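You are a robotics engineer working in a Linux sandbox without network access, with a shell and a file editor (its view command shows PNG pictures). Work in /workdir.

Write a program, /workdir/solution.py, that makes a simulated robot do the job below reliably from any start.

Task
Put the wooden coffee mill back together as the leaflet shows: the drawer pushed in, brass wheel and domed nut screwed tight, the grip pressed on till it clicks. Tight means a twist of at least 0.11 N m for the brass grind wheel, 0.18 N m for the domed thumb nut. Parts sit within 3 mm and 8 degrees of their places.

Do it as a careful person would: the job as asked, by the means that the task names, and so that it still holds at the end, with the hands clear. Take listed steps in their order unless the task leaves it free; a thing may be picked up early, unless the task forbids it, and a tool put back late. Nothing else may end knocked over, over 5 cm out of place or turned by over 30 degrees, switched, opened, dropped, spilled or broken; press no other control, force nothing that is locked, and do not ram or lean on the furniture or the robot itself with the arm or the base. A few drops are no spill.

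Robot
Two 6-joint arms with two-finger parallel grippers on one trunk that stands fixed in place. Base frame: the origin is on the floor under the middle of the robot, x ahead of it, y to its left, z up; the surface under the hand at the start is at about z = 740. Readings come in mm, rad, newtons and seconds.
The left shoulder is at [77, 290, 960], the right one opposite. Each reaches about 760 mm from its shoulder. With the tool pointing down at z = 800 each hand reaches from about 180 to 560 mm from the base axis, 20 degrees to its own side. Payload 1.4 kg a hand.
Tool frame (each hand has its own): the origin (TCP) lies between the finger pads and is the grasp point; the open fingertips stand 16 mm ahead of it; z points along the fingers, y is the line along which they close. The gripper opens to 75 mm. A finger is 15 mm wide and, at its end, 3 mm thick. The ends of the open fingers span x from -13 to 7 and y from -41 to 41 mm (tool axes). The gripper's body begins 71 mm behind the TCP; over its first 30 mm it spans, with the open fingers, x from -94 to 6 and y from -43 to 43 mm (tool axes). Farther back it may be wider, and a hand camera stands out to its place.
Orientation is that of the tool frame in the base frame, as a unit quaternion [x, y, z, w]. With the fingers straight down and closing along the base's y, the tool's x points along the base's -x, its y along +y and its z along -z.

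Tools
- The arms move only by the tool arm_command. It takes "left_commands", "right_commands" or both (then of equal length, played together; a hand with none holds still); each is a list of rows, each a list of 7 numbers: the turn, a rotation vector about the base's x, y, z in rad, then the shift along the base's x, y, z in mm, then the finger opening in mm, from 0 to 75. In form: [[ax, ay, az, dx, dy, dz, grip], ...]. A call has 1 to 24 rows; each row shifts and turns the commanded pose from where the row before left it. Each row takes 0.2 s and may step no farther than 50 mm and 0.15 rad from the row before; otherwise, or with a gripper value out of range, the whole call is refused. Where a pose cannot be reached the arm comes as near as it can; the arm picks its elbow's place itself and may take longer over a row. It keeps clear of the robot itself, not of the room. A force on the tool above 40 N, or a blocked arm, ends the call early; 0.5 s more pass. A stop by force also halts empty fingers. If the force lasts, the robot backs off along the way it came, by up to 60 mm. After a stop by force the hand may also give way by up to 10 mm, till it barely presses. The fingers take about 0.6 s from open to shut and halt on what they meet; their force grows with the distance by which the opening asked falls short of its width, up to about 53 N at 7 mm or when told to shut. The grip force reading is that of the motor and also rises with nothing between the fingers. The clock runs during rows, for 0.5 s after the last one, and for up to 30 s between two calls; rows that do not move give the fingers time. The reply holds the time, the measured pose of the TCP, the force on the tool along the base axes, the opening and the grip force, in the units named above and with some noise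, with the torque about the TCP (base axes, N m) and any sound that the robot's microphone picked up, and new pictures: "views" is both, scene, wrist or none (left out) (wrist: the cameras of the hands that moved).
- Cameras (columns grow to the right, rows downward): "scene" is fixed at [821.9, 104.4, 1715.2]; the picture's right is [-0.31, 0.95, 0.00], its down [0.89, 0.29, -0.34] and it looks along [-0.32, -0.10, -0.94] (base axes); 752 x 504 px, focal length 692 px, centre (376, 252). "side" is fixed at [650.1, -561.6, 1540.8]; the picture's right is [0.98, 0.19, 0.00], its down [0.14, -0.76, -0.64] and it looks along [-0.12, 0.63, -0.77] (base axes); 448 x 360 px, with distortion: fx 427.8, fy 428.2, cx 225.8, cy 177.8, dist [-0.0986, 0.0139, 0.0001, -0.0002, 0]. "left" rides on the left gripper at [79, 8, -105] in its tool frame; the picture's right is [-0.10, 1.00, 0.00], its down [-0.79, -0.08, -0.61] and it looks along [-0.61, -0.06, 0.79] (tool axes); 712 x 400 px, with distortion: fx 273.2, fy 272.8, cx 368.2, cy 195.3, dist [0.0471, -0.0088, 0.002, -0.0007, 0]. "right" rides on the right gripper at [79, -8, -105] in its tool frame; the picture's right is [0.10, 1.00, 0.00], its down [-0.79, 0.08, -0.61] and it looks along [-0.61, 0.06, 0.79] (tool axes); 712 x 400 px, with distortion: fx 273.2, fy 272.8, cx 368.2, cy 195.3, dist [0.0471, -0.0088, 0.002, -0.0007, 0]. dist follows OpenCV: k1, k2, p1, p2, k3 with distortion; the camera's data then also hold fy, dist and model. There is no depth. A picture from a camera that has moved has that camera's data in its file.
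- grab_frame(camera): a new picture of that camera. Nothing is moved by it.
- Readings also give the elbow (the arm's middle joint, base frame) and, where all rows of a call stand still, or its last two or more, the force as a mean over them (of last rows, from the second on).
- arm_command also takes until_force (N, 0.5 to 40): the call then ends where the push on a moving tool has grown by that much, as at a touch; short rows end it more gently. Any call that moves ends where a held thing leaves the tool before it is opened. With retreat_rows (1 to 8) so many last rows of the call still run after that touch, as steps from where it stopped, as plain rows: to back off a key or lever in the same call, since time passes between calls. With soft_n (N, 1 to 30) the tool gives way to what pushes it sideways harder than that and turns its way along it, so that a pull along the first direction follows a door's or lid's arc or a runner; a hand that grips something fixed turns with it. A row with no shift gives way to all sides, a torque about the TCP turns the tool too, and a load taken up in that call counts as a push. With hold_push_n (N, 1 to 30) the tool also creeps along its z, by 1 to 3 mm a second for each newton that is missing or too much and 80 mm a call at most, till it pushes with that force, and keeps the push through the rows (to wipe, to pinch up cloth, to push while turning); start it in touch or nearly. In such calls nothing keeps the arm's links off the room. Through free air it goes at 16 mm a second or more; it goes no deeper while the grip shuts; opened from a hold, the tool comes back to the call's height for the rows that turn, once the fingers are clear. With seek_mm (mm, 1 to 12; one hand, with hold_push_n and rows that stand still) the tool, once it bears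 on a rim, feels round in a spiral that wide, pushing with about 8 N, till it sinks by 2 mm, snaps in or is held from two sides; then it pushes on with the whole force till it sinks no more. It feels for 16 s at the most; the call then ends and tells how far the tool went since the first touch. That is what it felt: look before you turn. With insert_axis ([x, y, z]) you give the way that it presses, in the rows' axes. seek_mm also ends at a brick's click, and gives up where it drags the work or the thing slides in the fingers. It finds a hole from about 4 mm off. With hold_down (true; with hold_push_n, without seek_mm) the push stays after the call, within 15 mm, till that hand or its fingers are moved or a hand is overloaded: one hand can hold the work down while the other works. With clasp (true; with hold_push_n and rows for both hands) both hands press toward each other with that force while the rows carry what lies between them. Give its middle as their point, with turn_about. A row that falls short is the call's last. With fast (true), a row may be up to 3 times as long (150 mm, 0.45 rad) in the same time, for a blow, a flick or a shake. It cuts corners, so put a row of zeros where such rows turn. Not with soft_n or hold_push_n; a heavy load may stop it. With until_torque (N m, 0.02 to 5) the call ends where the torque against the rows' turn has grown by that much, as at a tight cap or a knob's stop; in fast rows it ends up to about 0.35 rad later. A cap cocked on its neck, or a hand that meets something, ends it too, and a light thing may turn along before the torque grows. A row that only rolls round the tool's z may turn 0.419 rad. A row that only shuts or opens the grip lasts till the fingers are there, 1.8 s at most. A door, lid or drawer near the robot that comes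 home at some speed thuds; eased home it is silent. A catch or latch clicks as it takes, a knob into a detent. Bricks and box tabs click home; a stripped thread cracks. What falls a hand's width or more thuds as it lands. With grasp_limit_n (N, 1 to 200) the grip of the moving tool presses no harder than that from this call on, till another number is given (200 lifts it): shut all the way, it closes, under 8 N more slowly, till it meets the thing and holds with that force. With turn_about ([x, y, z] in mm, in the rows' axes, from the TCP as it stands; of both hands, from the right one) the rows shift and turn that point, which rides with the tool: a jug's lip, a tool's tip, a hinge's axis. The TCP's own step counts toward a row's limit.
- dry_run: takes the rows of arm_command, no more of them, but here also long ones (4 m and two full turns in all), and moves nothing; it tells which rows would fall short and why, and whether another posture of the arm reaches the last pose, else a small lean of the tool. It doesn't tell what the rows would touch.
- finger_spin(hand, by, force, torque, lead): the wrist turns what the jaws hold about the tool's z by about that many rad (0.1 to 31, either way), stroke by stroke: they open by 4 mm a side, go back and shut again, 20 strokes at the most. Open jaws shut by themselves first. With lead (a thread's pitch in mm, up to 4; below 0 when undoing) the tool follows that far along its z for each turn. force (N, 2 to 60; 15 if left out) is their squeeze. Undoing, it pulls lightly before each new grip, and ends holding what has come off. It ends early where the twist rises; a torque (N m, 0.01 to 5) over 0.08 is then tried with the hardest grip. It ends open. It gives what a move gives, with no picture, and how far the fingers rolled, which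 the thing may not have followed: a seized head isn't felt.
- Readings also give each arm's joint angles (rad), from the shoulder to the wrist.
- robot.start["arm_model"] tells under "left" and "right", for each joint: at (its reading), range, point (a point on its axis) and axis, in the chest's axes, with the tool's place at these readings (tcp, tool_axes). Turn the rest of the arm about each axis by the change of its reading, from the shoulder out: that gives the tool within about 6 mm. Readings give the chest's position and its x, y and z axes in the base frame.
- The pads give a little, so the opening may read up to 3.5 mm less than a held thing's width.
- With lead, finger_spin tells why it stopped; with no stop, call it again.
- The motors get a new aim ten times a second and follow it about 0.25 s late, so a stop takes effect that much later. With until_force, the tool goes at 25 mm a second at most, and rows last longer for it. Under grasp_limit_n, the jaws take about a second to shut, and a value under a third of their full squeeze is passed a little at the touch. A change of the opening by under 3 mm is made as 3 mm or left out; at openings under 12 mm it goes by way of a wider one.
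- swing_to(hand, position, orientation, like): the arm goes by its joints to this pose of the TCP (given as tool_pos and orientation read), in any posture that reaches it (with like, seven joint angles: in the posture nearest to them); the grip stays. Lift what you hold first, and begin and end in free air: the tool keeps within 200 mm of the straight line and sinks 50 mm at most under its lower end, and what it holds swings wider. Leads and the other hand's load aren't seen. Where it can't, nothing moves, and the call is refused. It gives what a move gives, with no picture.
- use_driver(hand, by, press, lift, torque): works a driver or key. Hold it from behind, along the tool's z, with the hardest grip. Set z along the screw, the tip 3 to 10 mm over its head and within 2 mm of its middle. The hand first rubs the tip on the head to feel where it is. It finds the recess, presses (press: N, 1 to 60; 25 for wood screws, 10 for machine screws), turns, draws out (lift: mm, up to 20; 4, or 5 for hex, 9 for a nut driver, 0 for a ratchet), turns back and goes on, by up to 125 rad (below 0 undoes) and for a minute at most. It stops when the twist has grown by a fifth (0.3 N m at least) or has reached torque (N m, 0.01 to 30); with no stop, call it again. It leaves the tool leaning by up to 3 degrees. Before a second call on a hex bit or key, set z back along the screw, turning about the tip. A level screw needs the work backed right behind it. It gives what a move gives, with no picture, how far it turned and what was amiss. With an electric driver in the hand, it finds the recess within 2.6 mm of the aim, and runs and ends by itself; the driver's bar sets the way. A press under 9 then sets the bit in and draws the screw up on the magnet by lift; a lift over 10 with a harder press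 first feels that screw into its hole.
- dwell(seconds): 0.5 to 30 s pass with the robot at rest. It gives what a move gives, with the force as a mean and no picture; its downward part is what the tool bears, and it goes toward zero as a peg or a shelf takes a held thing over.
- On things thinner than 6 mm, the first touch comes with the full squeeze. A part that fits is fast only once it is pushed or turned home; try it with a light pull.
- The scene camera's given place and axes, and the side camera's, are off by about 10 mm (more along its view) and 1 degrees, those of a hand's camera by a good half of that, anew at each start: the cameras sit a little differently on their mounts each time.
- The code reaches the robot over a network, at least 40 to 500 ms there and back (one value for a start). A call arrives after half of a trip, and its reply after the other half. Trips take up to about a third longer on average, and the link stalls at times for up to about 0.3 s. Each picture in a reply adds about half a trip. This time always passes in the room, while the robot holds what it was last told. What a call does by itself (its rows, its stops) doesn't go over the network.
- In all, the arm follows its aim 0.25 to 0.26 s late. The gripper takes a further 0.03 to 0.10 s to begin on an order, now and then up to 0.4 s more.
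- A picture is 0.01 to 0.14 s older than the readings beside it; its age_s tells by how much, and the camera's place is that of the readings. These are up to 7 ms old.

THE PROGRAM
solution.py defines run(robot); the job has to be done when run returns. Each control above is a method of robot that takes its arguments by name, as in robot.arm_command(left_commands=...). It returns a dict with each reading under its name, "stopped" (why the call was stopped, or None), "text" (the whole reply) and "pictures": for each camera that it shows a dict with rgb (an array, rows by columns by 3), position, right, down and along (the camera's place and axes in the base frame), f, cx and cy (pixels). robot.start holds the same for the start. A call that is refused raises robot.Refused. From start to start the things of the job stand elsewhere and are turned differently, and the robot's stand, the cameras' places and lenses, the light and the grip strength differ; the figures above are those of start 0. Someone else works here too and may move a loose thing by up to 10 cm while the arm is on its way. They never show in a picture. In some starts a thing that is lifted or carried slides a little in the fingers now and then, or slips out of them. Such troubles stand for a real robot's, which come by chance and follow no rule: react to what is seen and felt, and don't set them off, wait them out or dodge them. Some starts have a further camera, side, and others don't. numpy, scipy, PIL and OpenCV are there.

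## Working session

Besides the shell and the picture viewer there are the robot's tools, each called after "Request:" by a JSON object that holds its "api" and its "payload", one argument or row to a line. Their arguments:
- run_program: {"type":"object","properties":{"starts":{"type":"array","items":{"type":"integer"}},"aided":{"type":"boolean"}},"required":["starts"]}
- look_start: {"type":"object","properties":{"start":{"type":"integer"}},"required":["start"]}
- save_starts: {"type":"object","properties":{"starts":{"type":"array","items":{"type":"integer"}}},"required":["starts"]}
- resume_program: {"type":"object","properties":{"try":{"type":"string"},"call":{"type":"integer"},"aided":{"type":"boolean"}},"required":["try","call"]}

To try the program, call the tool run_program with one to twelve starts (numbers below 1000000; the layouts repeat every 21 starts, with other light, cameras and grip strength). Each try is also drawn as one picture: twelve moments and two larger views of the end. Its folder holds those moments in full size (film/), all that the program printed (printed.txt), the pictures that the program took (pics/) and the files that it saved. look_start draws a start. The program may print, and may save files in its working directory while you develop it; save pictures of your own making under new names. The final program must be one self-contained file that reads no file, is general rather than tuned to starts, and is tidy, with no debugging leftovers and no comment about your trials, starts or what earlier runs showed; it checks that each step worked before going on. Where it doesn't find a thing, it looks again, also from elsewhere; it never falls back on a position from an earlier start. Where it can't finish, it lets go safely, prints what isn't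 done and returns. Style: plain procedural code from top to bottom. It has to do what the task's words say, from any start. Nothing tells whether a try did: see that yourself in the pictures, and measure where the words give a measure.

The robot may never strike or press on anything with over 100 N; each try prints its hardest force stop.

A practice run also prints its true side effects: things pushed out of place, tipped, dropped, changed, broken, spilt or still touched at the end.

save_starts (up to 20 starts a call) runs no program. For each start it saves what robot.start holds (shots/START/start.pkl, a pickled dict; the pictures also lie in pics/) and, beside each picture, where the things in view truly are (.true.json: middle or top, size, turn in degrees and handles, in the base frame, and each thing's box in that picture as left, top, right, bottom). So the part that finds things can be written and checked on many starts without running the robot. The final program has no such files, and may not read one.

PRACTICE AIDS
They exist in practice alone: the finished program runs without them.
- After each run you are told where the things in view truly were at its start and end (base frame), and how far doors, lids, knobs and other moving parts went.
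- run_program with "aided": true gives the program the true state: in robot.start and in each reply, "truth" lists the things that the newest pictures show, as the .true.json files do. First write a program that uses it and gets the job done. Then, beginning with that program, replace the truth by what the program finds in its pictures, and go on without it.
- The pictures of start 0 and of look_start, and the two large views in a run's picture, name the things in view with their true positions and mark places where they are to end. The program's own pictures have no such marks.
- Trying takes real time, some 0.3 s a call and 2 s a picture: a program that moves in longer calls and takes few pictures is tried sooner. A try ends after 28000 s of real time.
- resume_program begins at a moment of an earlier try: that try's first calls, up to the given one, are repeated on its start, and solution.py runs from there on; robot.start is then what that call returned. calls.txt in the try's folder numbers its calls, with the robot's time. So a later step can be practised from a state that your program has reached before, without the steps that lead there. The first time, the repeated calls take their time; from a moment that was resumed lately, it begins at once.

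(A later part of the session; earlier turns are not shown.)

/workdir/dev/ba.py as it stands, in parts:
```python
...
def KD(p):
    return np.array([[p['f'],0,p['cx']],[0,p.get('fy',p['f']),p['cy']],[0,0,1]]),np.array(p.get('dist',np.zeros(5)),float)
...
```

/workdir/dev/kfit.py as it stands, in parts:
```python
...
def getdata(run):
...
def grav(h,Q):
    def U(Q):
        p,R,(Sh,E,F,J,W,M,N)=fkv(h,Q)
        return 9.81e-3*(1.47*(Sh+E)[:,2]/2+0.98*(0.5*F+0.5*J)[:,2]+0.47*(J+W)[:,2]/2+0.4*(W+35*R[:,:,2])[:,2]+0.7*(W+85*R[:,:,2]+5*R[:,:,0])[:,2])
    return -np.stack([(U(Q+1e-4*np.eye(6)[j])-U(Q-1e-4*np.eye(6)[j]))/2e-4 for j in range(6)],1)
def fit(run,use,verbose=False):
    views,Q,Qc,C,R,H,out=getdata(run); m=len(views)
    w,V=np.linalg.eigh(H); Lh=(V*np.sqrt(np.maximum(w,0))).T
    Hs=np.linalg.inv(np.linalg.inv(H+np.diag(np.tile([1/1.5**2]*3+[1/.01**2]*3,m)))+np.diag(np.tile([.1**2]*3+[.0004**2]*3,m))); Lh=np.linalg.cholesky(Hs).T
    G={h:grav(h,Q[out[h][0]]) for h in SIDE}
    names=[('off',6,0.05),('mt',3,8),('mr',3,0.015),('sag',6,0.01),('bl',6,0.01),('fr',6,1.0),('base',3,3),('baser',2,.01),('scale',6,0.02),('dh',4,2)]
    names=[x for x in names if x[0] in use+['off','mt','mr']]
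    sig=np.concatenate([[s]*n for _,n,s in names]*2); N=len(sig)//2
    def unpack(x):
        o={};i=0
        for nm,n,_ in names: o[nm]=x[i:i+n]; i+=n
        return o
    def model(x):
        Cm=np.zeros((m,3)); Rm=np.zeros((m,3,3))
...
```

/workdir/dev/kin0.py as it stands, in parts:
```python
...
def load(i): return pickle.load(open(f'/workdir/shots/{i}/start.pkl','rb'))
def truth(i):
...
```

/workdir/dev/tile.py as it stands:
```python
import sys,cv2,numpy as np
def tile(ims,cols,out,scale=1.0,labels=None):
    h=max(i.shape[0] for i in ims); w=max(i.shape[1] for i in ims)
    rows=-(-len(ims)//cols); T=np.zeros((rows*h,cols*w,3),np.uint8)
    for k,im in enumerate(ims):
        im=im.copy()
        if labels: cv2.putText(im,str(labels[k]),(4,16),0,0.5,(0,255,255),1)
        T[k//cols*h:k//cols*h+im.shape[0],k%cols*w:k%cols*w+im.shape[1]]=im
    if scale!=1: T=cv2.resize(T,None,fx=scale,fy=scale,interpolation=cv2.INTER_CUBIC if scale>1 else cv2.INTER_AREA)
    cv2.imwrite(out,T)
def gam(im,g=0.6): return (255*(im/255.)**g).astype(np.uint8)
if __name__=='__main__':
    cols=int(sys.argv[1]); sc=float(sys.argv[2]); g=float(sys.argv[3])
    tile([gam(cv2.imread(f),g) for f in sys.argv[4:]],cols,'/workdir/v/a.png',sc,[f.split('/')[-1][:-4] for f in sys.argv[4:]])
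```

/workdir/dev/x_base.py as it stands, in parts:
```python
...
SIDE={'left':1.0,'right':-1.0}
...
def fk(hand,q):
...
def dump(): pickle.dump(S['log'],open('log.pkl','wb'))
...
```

```bash
cd /workdir/dev; cat > kfit2.py <<'E'
from kfit import *
for run in sys.argv[1:]:
    x,d,(Cm,Rm),dev=fit(run,['sag','fr','base','baser','bl'],True)
    x,d,(Cm,Rm),dev=fit(run,['sag','base','baser'],False)
    views,Q,Qc,C,R,H,out=getdata(run)
    for h in SIDE:
        k,t,Rc=out[h]; G=grav(h,Q[k]); D=[]
        for i in k:
            def cam(q):
                p,Rt=fk(h,q); return p+Rt@t,Rt
            c0,R0=cam(Q[i]); J=np.array([np.r_[cam(Q[i]+1e-5*e)[0]-c0,Rot.from_matrix(cam(Q[i]+1e-5*e)[1]@R0.T).as_rotvec()]/1e-5 for e in np.eye(6)]).T
            D.append(np.degrees(np.linalg.solve(J,-d[i])))
        D=np.array(D); mv=np.sign(np.diff(Q[k],axis=0)); e=np.degrees(Qc[k]-Q[k])
        print(h,'std',D.std(0),'corr move',[round(np.corrcoef(mv[:,j],D[1:,j])[0,1],2) for j in range(6)],'slope',np.array([np.polyfit(mv[:,j],D[1:,j],1)[0] for j in range(6)]))
        print('   cmd err mean',e.mean(0),'std',e.std(0),'vs move',np.array([np.polyfit(mv[:,j],e[1:,j],1)[0] for j in range(6)]),'vs grav',np.array([np.polyfit(G[:,j]+1e-6*np.arange(len(k)),e[:,j],1)[0] for j in range(1,6)]))
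        if run==sys.argv[1] and h=='left':
            for a,b,c in list(zip(D[1:],mv,e[1:]))[:25]: print(a,b,c)
E
python3 kfit2.py 005_start3 006_start1 006_start8| cut -c1-430
```

```text
005_start3 ['sag', 'fr', 'base', 'baser', 'bl'] cost 1399 rms mm [0.27 0.46 0.24] deg [0.04 0.05 0.06]
   left {'off': [2.41, -0.15, -0.01, 4.57, -0.95, 1.62], 'mt': [-2.281, 1.208, 9.049], 'mr': [0.42, -0.47, 0.11], 'sag': [-0.0, 0.06, -0.0, 0.36, 0.17, -0.0], 'bl': [-0.0, -0.01, -0.0, 0.13, 0.26, -0.08], 'fr': [-0.293, -0.106, -0.092, -0.077, -0.169, -0.091], 'base': [0.467, 1.689, -1.475], 'baser': [0.24, 0.35]}
   right {'off': [2.06, 0.35, 0.32, -1.44, -0.17, 0.16], 'mt': [-5.423, -1.131, 5.286], 'mr': [-0.29, -0.34, 0.05], 'sag': [-0.0, 0.05, -0.03, 0.27, 0.38, 0.01], 'bl': [0.0, 0.01, 0.01, 0.08, -0.03, 0.1], 'fr': [-0.479, 0.019, 0.03, 0.016, -0.125, -0.109], 'base': [-0.47, -1.69, 1.476], 'baser': [0.32, -0.35]}
005_start3 ['sag', 'base', 'baser'] cost 2682 rms mm [0.32 0.61 0.29] deg [0.04 0.06 0.09]
left std [0.08 0.11 0.23 0.13 0.02 0.04] corr move [np.float64(-0.77), np.float64(-0.39), np.float64(-0.15), np.float64(-0.27), np.float64(0.02), np.float64(-0.58)] slope [-0.06 -0.04 -0.03 -0.04  0.   -0.02]
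   cmd err mean [ 0.17  0.32 -3.9   3.72 -0.01  0.25] std [0.13 0.97 1.43 0.71 0.26 0.29] vs move [0.01 0.35 0.1  0.19 0.23 0.09] vs grav [ 0.54  1.5  -0.67 -0.36 44.  ]
[-0.16  0.01 -0.03 -0.01  0.01  0.  ] [ 1.  1.  1. -1.  1. -1.] [ 0.26  0.23 -3.15  3.38  0.11  0.12]
[ 0.08 -0.    0.   -0.01  0.01  0.07] [-1.  1.  1. -1. -1. -1.] [ 0.16 -0.26 -2.69  2.82 -0.47  0.17]
[ 0.05  0.06 -0.05  0.    0.03  0.11] [-1. -1. -1.  1. -1. -1.] [ 0.08 -0.11 -3.68  3.61 -0.23  0.04]
[-0.05 -0.08  0.15 -0.09  0.01 -0.01] [1. 1. 1. 1. 1. 1.] [-0.28 -0.23 -2.19  2.41  0.43 -0.2 ]
[ 0.1  -0.06  0.03  0.11  0.02  0.09] [-1.  1. -1.  1. -1. -1.] [ 0.1   0.19 -3.43  3.98 -0.21  0.61]
[-0.04 -0.09  0.1   0.08  0.02  0.14] [ 1.  1. -1. -1. -1. -1.] [ 0.26 -0.18 -2.43  3.33 -0.32  0.38]
[-0.11 -0.09  0.05  0.06  0.01  0.04] [ 1.  1. -1.  1.  1.  1.] [ 0.31  0.52 -3.71  3.94  0.3   0.92]
[-0.03 -0.02  0.11 -0.02  0.01  0.03] [ 1. -1. -1.  1.  1.  1.] [ 0.16 -0.07 -3.69  3.54  0.26  0.43]
[-0.1   0.08 -0.1   0.08  0.05  0.07] [ 1. -1.  1.  1.  1. -1.] [ 0.34  0.3  -3.98  3.57  0.4  -0.05]
[-0.09  0.08 -0.16  0.11  0.04  0.02] [-1. -1. -1. -1.  1. -1.] [ 0.27  0.67 -4.57  3.67  0.21  0.02]
[-0.07  0.04 -0.09 -0.11  0.05  0.02] [1. 1. 1. 1. 1. 1.] [ 0.23  0.96 -4.35  3.68  0.14  0.42]
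[-0.11 -0.02  0.1  -0.02  0.05  0.02] [ 1. -1.  1. -1. -1.  1.] [ 0.36  0.15 -3.73  3.51 -0.24  0.7 ]
[-0.11 -0.1   0.07 -0.1   0.05 -0.02] [ 1.  1.  1. -1.  1.  1.] [ 0.11  0.14 -3.06  2.94  0.28 -0.34]
[ 0.12  0.03 -0.02 -0.02  0.04  0.02] [-1. -1.  1.  1.  1.  1.] [ 0.09  0.39 -4.11  3.62  0.11  0.24]
[-0.11 -0.08  0.13 -0.04  0.02  0.03] [ 1.  1. -1. -1. -1. -1.] [ 0.13  2.24 -6.44  4.49 -0.08 -0.19]
[-0.01 -0.17  0.2  -0.04  0.07  0.04] [-1.  1.  1. -1. -1. -1.] [ 0.26  1.28 -4.65  3.74 -0.47  0.25]
[ 0.06 -0.46  0.98 -0.47  0.02  0.03] [-1.  1. -1.  1.  1.  1.] [ 0.13  1.91 -6.53  4.77  0.08  0.41]
[ 0.08 -0.17  0.47 -0.31  0.01  0.01] [-1. -1.  1.  1.  1.  1.] [ 0.08  1.87 -7.49  6.    0.13  0.4 ]
[-0.02  0.07 -0.09  0.09 -0.05 -0.01] [-1.  1.  1. -1.  1. -1.] [ 0.2   2.21 -6.61  4.75  0.08  0.29]
[ 0.06  0.14 -0.16  0.16 -0.01  0.01] [-1. -1.  1. -1. -1.  1.] [ 0.16 -0.2  -3.37  3.11 -0.15  0.23]
[-0.01 -0.05  0.16 -0.08  0.02  0.05] [ 1. -1.  1. -1. -1. -1.] [ 0.08 -0.78 -3.04  3.77 -0.19  0.08]
[ 0.   -0.02 -0.02  0.01  0.03  0.08] [-1. -1. -1. -1.  1. -1.] [ 0.15 -0.51 -3.12  3.53  0.07  0.23]
[ 0.04 -0.02  0.07 -0.08  0.03  0.01] [-1. -1.  1. -1.  1.  1.] [ 0.04 -1.17 -2.23  3.1   0.09  0.45]
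[-0.   -0.03  0.14 -0.14  0.02  0.06] [-1. -1.  1. -1.  1. -1.] [ 0.22 -1.4  -2.22  3.33  0.05  0.03]
[ 0.08 -0.1   0.09 -0.02 -0.03  0.13] [-1.  1. -1. -1. -1. -1.] [ 0.24 -0.95 -2.33  3.64 -0.51  0.2 ]
right std [0.09 0.07 0.12 0.1  0.04 0.06] corr move [np.float64(-0.57), np.float64(-0.2), np.float64(0.05), np.float64(0.08), np.float64(-0.33), np.float64(-0.5)] slope [-0.05 -0.01  0.01  0.01 -0.01 -0.03]
   cmd err mean [-0.04  0.65 -4.19  3.81 -0.01 -0.2 ] std [0.16 0.8  1.38 0.64 0.24 0.21] vs move [ 0.12 -0.03  0.26  0.16  0.18  0.07] vs grav [  0.22   0.06  -0.25  -0.28 -13.5 ]
006_start1 ['sag', 'fr', 'base', 'baser', 'bl'] cost 1833 rms mm [0.2  0.57 0.14] deg [0.03 0.03 0.07]
   left {'off': [-0.68, 0.14, 0.1, 0.3, -0.12, -2.13], 'mt': [1.164, -0.624, -1.947], 'mr': [0.01, 0.38, -0.17], 'sag': [-0.0, 0.04, 0.03, 0.26, 0.41, -0.01], 'bl': [0.0, 0.01, 0.0, 0.05, 0.06, -0.26], 'fr': [-0.306, -0.023, -0.023, -0.024, -0.15, -0.082], 'base': [-0.174, 1.29, -0.163], 'baser': [0.04, 0.3]}
   right {'off': [-0.99, 0.26, 0.74, 0.98, 1.35, -1.82], 'mt': [-1.763, -3.037, 0.824], 'mr': [0.03, 0.12, -0.09], 'sag': [-0.0, 0.05, 0.03, 0.27, 0.31, 0.01], 'bl': [-0.0, 0.01, 0.03, 0.05, 0.21, 0.17], 'fr': [-0.487, -0.078, -0.079, -0.094, -0.133, -0.21], 'base': [0.175, -1.291, 0.163], 'baser': [0.02, -0.3]}
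006_start1 ['sag', 'base', 'baser'] cost 2808 rms mm [0.19 0.66 0.21] deg [0.03 0.04 0.1 ]
left std [0.07 0.04 0.08 0.06 0.04 0.05] corr move [np.float64(-0.57), np.float64(0.08), np.float64(0.45), np.float64(-0.21), np.float64(-0.24), np.float64(0.05)] slope [-0.04  0.    0.04 -0.01 -0.01  0.  ]
   cmd err mean [ 0.16  0.48 -4.23  3.93 -0.08  0.2 ] std [0.17 1.3  2.09 0.87 0.28 0.26] vs move [0.07 0.55 0.59 0.09 0.23 0.15] vs grav [ 0.84  0.32 -0.82 -0.37 21.28]
right std [0.12 0.06 0.1  0.08 0.03 0.04] corr move [np.float64(-0.89), np.float64(-0.29), np.float64(0.23), np.float64(-0.27), np.float64(-0.31), np.float64(-0.29)] slope [-0.11 -0.02  0.02 -0.02 -0.01 -0.01]
   cmd err mean [-0.1   0.54 -4.03  3.82  0.09 -0.2 ] std [0.14 0.88 1.2  0.45 0.2  0.26] vs move [0.07 0.14 0.45 0.31 0.13 0.17] vs grav [  0.32   0.37  -0.53   0.01 -33.49]
006_start8 ['sag', 'fr', 'base', 'baser', 'bl'] cost 1890 rms mm [0.38 0.52 0.28] deg [0.04 0.04 0.07]
   left {'off': [2.86, 0.33, -0.12, 0.8, -1.11, -0.28], 'mt': [-15.961, 3.56, 8.875], 'mr': [-0.04, -0.53, -0.14], 'sag': [0.0, 0.05, 0.03, 0.22, 0.29, -0.0], 'bl': [0.0, 0.01, -0.0, 0.08, 0.43, -0.07], 'fr': [-0.201, -0.034, -0.004, 0.017, -0.072, -0.062], 'base': [0.502, 2.667, -2.935], 'baser': [0.61, -0.11]}
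   right {'off': [1.93, 1.3, -0.42, -6.37, 1.95, -3.0], 'mt': [1.304, 0.8, 3.899], 'mr': [0.08, 0.39, -0.29], 'sag': [-0.0, 0.02, 0.01, 0.28, 0.28, -0.0], 'bl': [-0.0, 0.05, -0.02, 0.01, 0.13, -0.05], 'fr': [-0.372, -0.045, -0.036, 0.007, -0.155, -0.086], 'base': [-0.503, -2.666, 2.936], 'baser': [0.51, 0.11]}
006_start8 ['sag', 'base', 'baser'] cost 2365 rms mm [0.41 0.58 0.31] deg [0.04 0.04 0.09]
left std [0.08 0.07 0.14 0.11 0.03 0.05] corr move [np.float64(-0.34), np.float64(0.19), np.float64(0.35), np.float64(0.13), np.float64(-0.4), np.float64(-0.09)] slope [-0.03  0.01  0.05  0.01 -0.01 -0.  ]
   cmd err mean [ 0.08  0.39 -4.07  3.8  -0.03  0.22] std [0.11 1.   1.49 0.58 0.25 0.26] vs move [-0.    0.27  0.22  0.22  0.2   0.11] vs grav [ 0.53  1.02 -0.61 -0.34  1.75]
right std [0.09 0.16 0.28 0.14 0.04 0.07] corr move [np.float64(-0.62), np.float64(0.01), np.float64(-0.02), np.float64(-0.12), np.float64(-0.36), np.float64(-0.67)] slope [-0.06  0.   -0.01 -0.02 -0.01 -0.05]
   cmd err mean [ 0.    0.6  -4.18  3.71 -0.15 -0.12] std [0.15 0.85 1.42 0.69 0.23 0.25] vs move [ 0.04 -0.11  0.31  0.1   0.18  0.15] vs grav [ 0.27  0.18 -0.16 -0.35 -0.89]
```

```bash
cd /workdir/dev
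cat > geo0.py <<'E'
from kfit import *
import kin0
def aligned(run):
    x,d,(Cm,Rm),dev=fit(run,['sag','fr'])
    views,Q,Qc,C,R,H,out=getdata(run)
    Gm=Rot.from_rotvec(x[3:6]).as_matrix(); O=np.array([480,0,900])
    C2=((C-O)*(1+x[6])-x[:3])@Gm+O; R2=Gm.T@R
    return [dict(rgb=v['pic']['rgb'],C=c,R=r,K=KD(v['pic'])[0],D=KD(v['pic'])[1],cam=v['cam'],read=v['read']) for v,c,r in zip(views,C2,R2)]
if __name__=='__main__':
    pickle.dump({r:aligned(r) for r in ['005_start3','006_start7','006_start1','006_start8']},open('views.pkl','wb'))
E
python3 geo0.py
cat > zoom.py <<'E'
import numpy as np,cv2,pickle,sys,kin0
from tile import *
def proj(v,P):
    Z=(P-v['C'])@v['R']; x=Z[...,0]/Z[...,2]; y=Z[...,1]/Z[...,2]; k1,k2,p1,p2,k3=v['D']; r=x*x+y*y; s=1+r*(k1+r*(k2+r*k3))
    K=v['K']; return np.stack([K[0,0]*(x*s+2*p1*x*y+p2*(r+2*x*x))+K[0,2]-.5,K[1,1]*(y*s+p1*(r+2*y*y)+2*p2*x*y)+K[1,2]-.5],-1),Z[...,2]
def crop(v,c,half,n=280):
    d=c-v['C']; d/=np.linalg.norm(d); r=np.cross(d,[0,0,1]); r/=np.linalg.norm(r); dn=np.cross(d,r)
    g=np.linspace(-half,half,n); P=c+g[None,:,None]*r+g[:,None,None]*dn
    uv,z=proj(v,P); return cv2.remap(v['rgb'][...,::-1],uv[...,0].astype('f4'),uv[...,1].astype('f4'),cv2.INTER_CUBIC)
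def free(v,c,half):
    uv,z=proj(v,c); m=half*273/z*.7
    return z>30 and m<uv[0]<712-m and m<uv[1] and (uv[1]<175-m*.5 or (300+m<uv[0]<440-m and uv[1]<300) or ((uv[0]<190-m or uv[0]>560+m) and uv[1]<230))
if __name__=='__main__':
    V=pickle.load(open('views.pkl','rb')); ims=[];lab=[]
    for spec in sys.argv[2:]:
        name,half,cnt,dz=(spec.split(':')+['0'])[:4]; half=float(half); L=[]
        for run,vs in V.items():
            T=kin0.truth(int(run.split('start')[1])); c=np.array([t for k,t in T.items() if name in k and 'clock' not in k][0]['centre'])+[0,0,float(dz)]
            L+=[(np.linalg.norm(v['C']-c),run,i,c) for i,v in enumerate(vs) if free(v,c,half)]
        L.sort(key=lambda x:x[0])
        for d,run,i,c in L[:int(cnt)]:
            v=V[run][i]; ims.append(gam(crop(v,c,half),0.8)); lab.append('%s %d d%d el%d'%(run[-1],i,d,np.degrees(np.arcsin((v['C'][2]-c[2])/d))))
    tile(ims,int(sys.argv[1]),'/workdir/v/a.png',1,lab)
E
python3 zoom.py 5 cone:25:5 'ring burr:30:3' sleeve:20:2 hopper:55:5 wheel:22:3 lock:18:2 nut:20:3 grip:26:2
```

```text
005_start3 ['sag', 'fr'] cost 2039 rms mm [0.39 0.52 0.27] deg [0.05 0.06 0.11]
006_start7 ['sag', 'fr'] cost 2829 rms mm [0.53 0.65 0.46] deg [0.17 0.19 0.25]
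006_start1 ['sag', 'fr'] cost 2076 rms mm [0.26 0.59 0.17] deg [0.05 0.07 0.1 ]
006_start8 ['sag', 'fr'] cost 2862 rms mm [0.76 0.61 0.38] deg [0.12 0.2  0.19]
```

View /workdir/v/a.png

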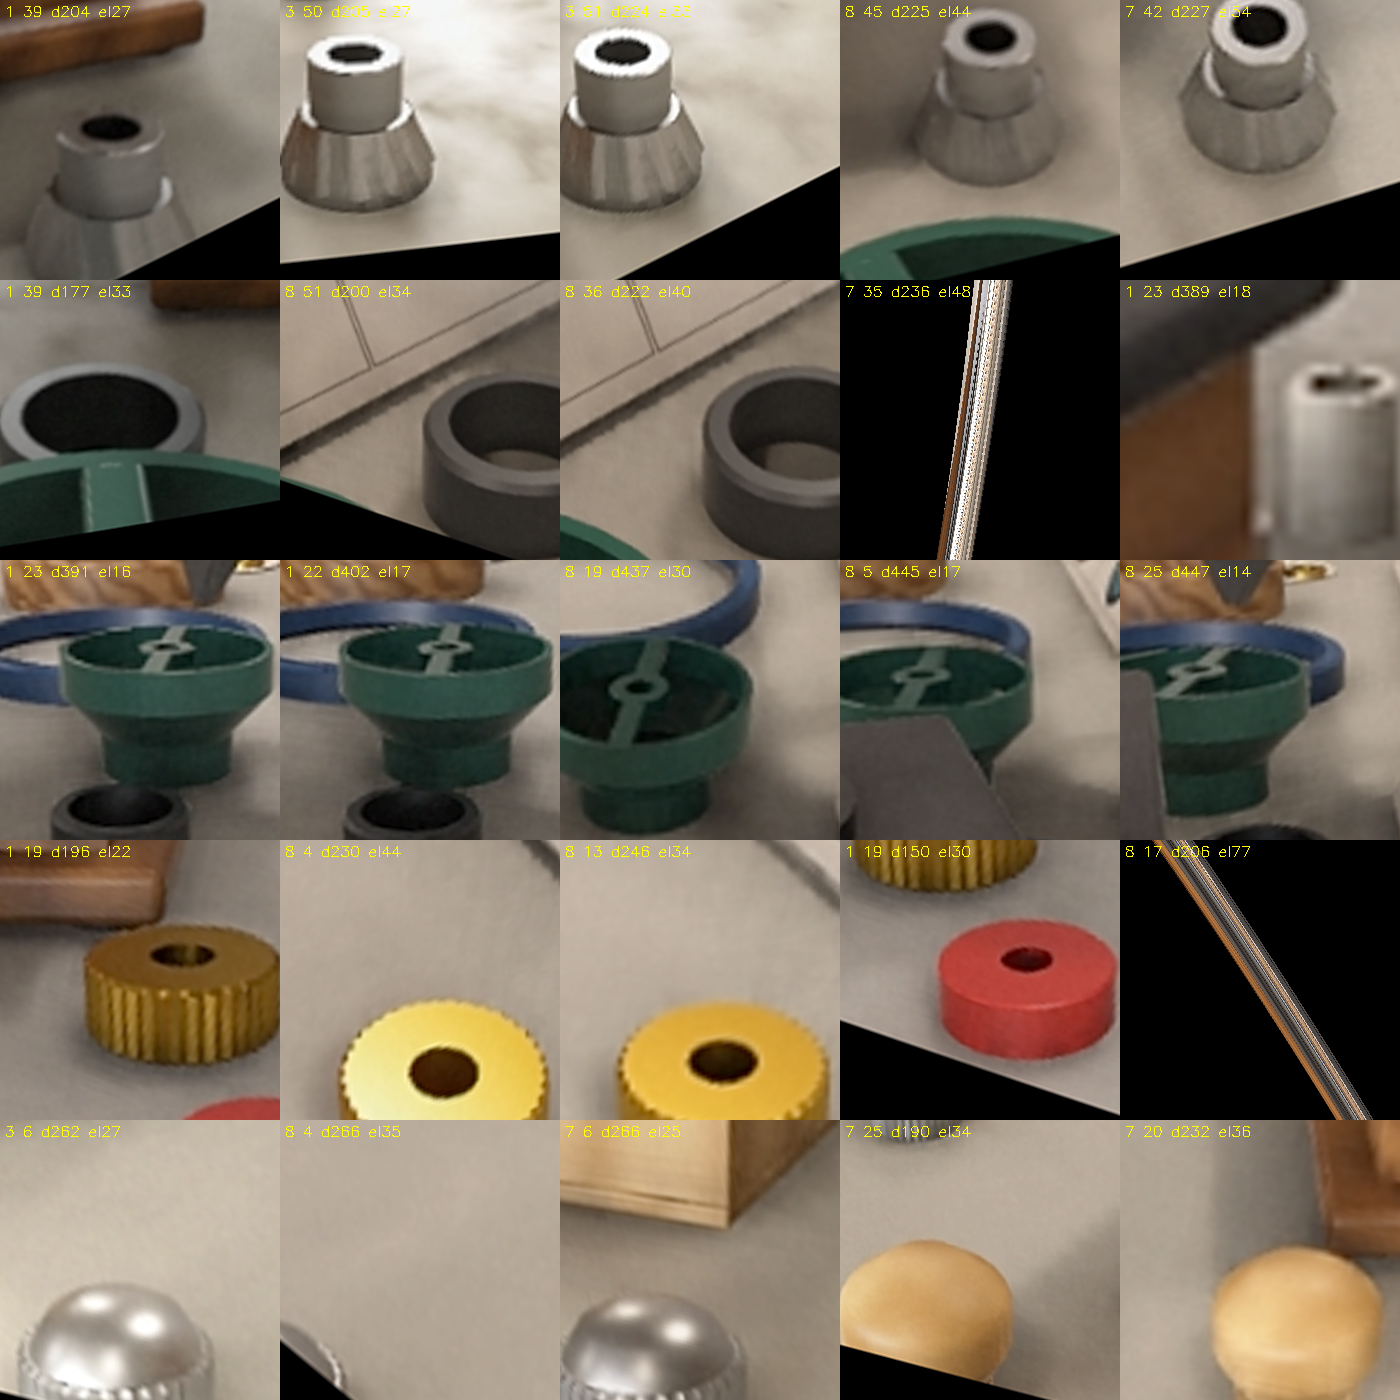

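```bash
cd /workdir/dev; sed -i "s/('base',3,3),('baser',2,.01)/('base',3,25),('baser',2,.04)/; s/('dh',4,2)/('dh',3,6)/" kfit.py; python3 - <<'E' | cut -c1-420
from kfit import *
for run in ['005_start3','006_start7','006_start1','006_start8']:
    for use in (['sag','fr','base'],['sag','fr','baser'],['sag','fr','dh'],['sag','fr','base','baser'],['sag','fr','base','baser','dh','bl']):
        fit(run,use,len(use)>=6)
E
```

```text
005_start3 ['sag', 'fr', 'base'] cost 1720 rms mm [0.33 0.47 0.24] deg [0.06 0.07 0.05]
005_start3 ['sag', 'fr', 'baser'] cost 1794 rms mm [0.38 0.52 0.29] deg [0.08 0.06 0.13]
005_start3 ['sag', 'fr', 'dh'] cost 1650 rms mm [0.29 0.43 0.22] deg [0.04 0.06 0.05]
005_start3 ['sag', 'fr', 'base', 'baser'] cost 1618 rms mm [0.31 0.47 0.25] deg [0.04 0.06 0.06]
005_start3 ['sag', 'fr', 'base', 'baser', 'dh', 'bl'] cost 1211 rms mm [0.2  0.41 0.21] deg [0.03 0.04 0.05]
   left {'off': [0.86, -0.25, 0.27, 4.66, -0.95, 1.66], 'mt': [-7.289, 0.838, 6.456], 'mr': [0.44, -0.43, 0.12], 'sag': [-0.0, 0.07, -0.07, 0.36, 0.23, -0.0], 'bl': [-0.0, -0.01, 0.01, 0.13, 0.25, -0.08], 'fr': [-0.297, -0.097, -0.081, -0.077, -0.163, -0.102], 'base': [9.58, -9.653, -2.97], 'baser': [0.09, 0.32], 'dh': [-11.71, -10.194, -4.51]}
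   right {'off': [0.45, 0.37, 0.47, -1.58, -0.23, 0.16], 'mt': [-9.65, -0.709, 3.403], 'mr': [-0.27, -0.36, 0.05], 'sag': [0.0, 0.05, -0.02, 0.28, 0.39, 0.01], 'bl': [-0.0, 0.01, 0.02, 0.08, -0.09, 0.1], 'fr': [-0.494, -0.02, -0.009, -0.013, -0.115, -0.111], 'base': [-9.568, 9.666, 2.951], 'baser': [0.17, -0.32], 'dh': [-8.916, -8.814, -2.874]}
006_start7 ['sag', 'fr', 'base'] cost 2356 rms mm [0.32 0.6  0.35] deg [0.15 0.05 0.15]
006_start7 ['sag', 'fr', 'baser'] cost 2473 rms mm [0.4  0.61 0.25] deg [0.07 0.06 0.19]
006_start7 ['sag', 'fr', 'dh'] cost 2496 rms mm [0.35 0.62 0.37] deg [0.15 0.13 0.14]
006_start7 ['sag', 'fr', 'base', 'baser'] cost 2207 rms mm [0.26 0.57 0.18] deg [0.04 0.05 0.07]
006_start7 ['sag', 'fr', 'base', 'baser', 'dh', 'bl'] cost 1914 rms mm [0.25 0.53 0.2 ] deg [0.04 0.04 0.07]
   left {'off': [1.07, -0.12, 0.29, 3.7, -1.27, -1.97], 'mt': [-8.905, 4.423, -4.656], 'mr': [-0.41, 0.13, -0.3], 'sag': [-0.0, 0.05, -0.02, 0.21, 0.38, -0.01], 'bl': [-0.0, -0.0, 0.01, 0.13, 0.12, -0.15], 'fr': [-0.454, -0.121, -0.103, -0.115, -0.096, -0.21], 'base': [9.37, -18.265, -3.653], 'baser': [0.46, -0.03], 'dh': [-17.991, -17.561, -5.058]}
   right {'off': [0.21, -0.05, 0.24, -2.93, 1.69, -2.96], 'mt': [-7.664, 1.0, 2.861], 'mr': [0.11, -0.33, -0.28], 'sag': [-0.0, 0.05, 0.03, 0.33, 0.12, 0.02], 'bl': [0.0, -0.0, 0.01, 0.02, 0.16, 0.28], 'fr': [-0.445, -0.029, -0.019, -0.004, -0.138, -0.219], 'base': [-9.327, 18.251, 3.655], 'baser': [-0.14, 0.03], 'dh': [-17.487, -17.837, -5.11]}
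006_start1 ['sag', 'fr', 'base'] cost 2001 rms mm [0.22 0.58 0.16] deg [0.05 0.07 0.08]
006_start1 ['sag', 'fr', 'baser'] cost 2020 rms mm [0.26 0.6  0.18] deg [0.04 0.04 0.1 ]
006_start1 ['sag', 'fr', 'dh'] cost 1967 rms mm [0.23 0.57 0.15] deg [0.05 0.08 0.08]
006_start1 ['sag', 'fr', 'base', 'baser'] cost 1950 rms mm [0.2  0.58 0.16] deg [0.04 0.04 0.07]
006_start1 ['sag', 'fr', 'base', 'baser', 'dh', 'bl'] cost 1726 rms mm [0.19 0.54 0.18] deg [0.03 0.03 0.07]
   left {'off': [-0.05, -0.3, 0.53, 0.18, -0.11, -2.13], 'mt': [-7.631, -1.057, -6.401], 'mr': [0.01, 0.32, -0.18], 'sag': [0.0, 0.06, 0.02, 0.35, 0.42, -0.01], 'bl': [0.0, -0.01, 0.02, 0.05, 0.06, -0.21], 'fr': [-0.302, -0.033, -0.033, -0.032, -0.129, -0.083], 'base': [-3.197, -20.878, 0.373], 'baser': [-0.01, 0.32], 'dh': [-19.825, -18.637, -4.412]}
   right {'off': [-0.39, 0.3, 0.67, 1.07, 1.35, -1.84], 'mt': [-10.699, -2.158, -3.603], 'mr': [0.02, 0.14, -0.1], 'sag': [0.0, 0.05, 0.03, 0.2, 0.32, 0.01], 'bl': [-0.0, 0.01, 0.03, 0.06, 0.2, 0.16], 'fr': [-0.492, -0.091, -0.06, -0.053, -0.129, -0.212], 'base': [3.239, 20.888, -0.497], 'baser': [-0.03, -0.32], 'dh': [-19.411, -19.655, -6.067]}
006_start8 ['sag', 'fr', 'base'] cost 1967 rms mm [0.4  0.54 0.27] deg [0.06 0.04 0.08]
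006_start8 ['sag', 'fr', 'baser'] cost 2335 rms mm [0.56 0.63 0.31] deg [0.09 0.06 0.22]
006_start8 ['sag', 'fr', 'dh'] cost 2007 rms mm [0.46 0.52 0.27] deg [0.07 0.15 0.08]
006_start8 ['sag', 'fr', 'base', 'baser'] cost 1957 rms mm [0.4  0.53 0.27] deg [0.04 0.04 0.07]
006_start8 ['sag', 'fr', 'base', 'baser', 'dh', 'bl'] cost 1600 rms mm [0.3  0.47 0.23] deg [0.03 0.08 0.06]
   left {'off': [1.06, 0.16, 0.22, 0.79, -0.98, -0.3], 'mt': [-22.858, 2.579, 4.624], 'mr': [-0.06, -0.56, -0.13], 'sag': [0.0, 0.05, -0.0, 0.27, 0.3, 0.0], 'bl': [-0.0, 0.01, 0.01, 0.07, 0.31, 0.0], 'fr': [-0.179, -0.039, -0.018, -0.002, -0.073, -0.069], 'base': [8.407, -18.19, -4.577], 'baser': [0.23, -0.1], 'dh': [-17.449, -16.558, -5.028]}
   right {'off': [0.1, 0.94, 0.22, -6.33, 1.93, -3.04], 'mt': [-7.366, 1.364, -0.37], 'mr': [0.05, 0.4, -0.3], 'sag': [0.0, 0.04, -0.09, 0.35, 0.33, 0.0], 'bl': [-0.0, 0.04, 0.01, 0.02, 0.1, 0.05], 'fr': [-0.347, -0.015, -0.025, -0.016, -0.149, -0.061], 'base': [-8.4, 18.182, 4.545], 'baser': [0.18, 0.1], 'dh': [-20.212, -17.334, -5.829]}
```

```bash
cd /workdir/dev; cat > crops.py <<'E'
import sys,cv2,numpy as np
from tile import *
def cr(f,x,y,half,n=350,flip=True,g=0.75):
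    im=cv2.imread(f); s=n/(2*half); sg=-1 if flip else 1
    M=np.array([[sg*s,0,n/2-sg*s*x],[0,sg*s,n/2-sg*s*y]])
    return gam(cv2.warpAffine(im,M,(n,n),flags=cv2.INTER_CUBIC),g)
E
python3 - <<'E'
from crops import *
d='/workdir/runs/004_start3/pics/'
L=[('008_left',362,125,95),('013_left',510,130,90),('008_left',235,170,50),('008_left',408,232,28),
('010_left',345,138,28),('010_left',75,310,100),('041_right',370,140,70),('020_left',362,55,60),
('034_right',425,40,45),('029_right',405,55,38),('032_right',415,105,55),('027_right',432,65,100),
('036_right',415,60,85),('034_right',265,100,85),('039_right',470,90,135),('010_left',140,110,150)]
tile([cr(d+f+'.png',x,y,h) for f,x,y,h in L],4,'/workdir/v/a.png')
E
```

```text
(no output)
```

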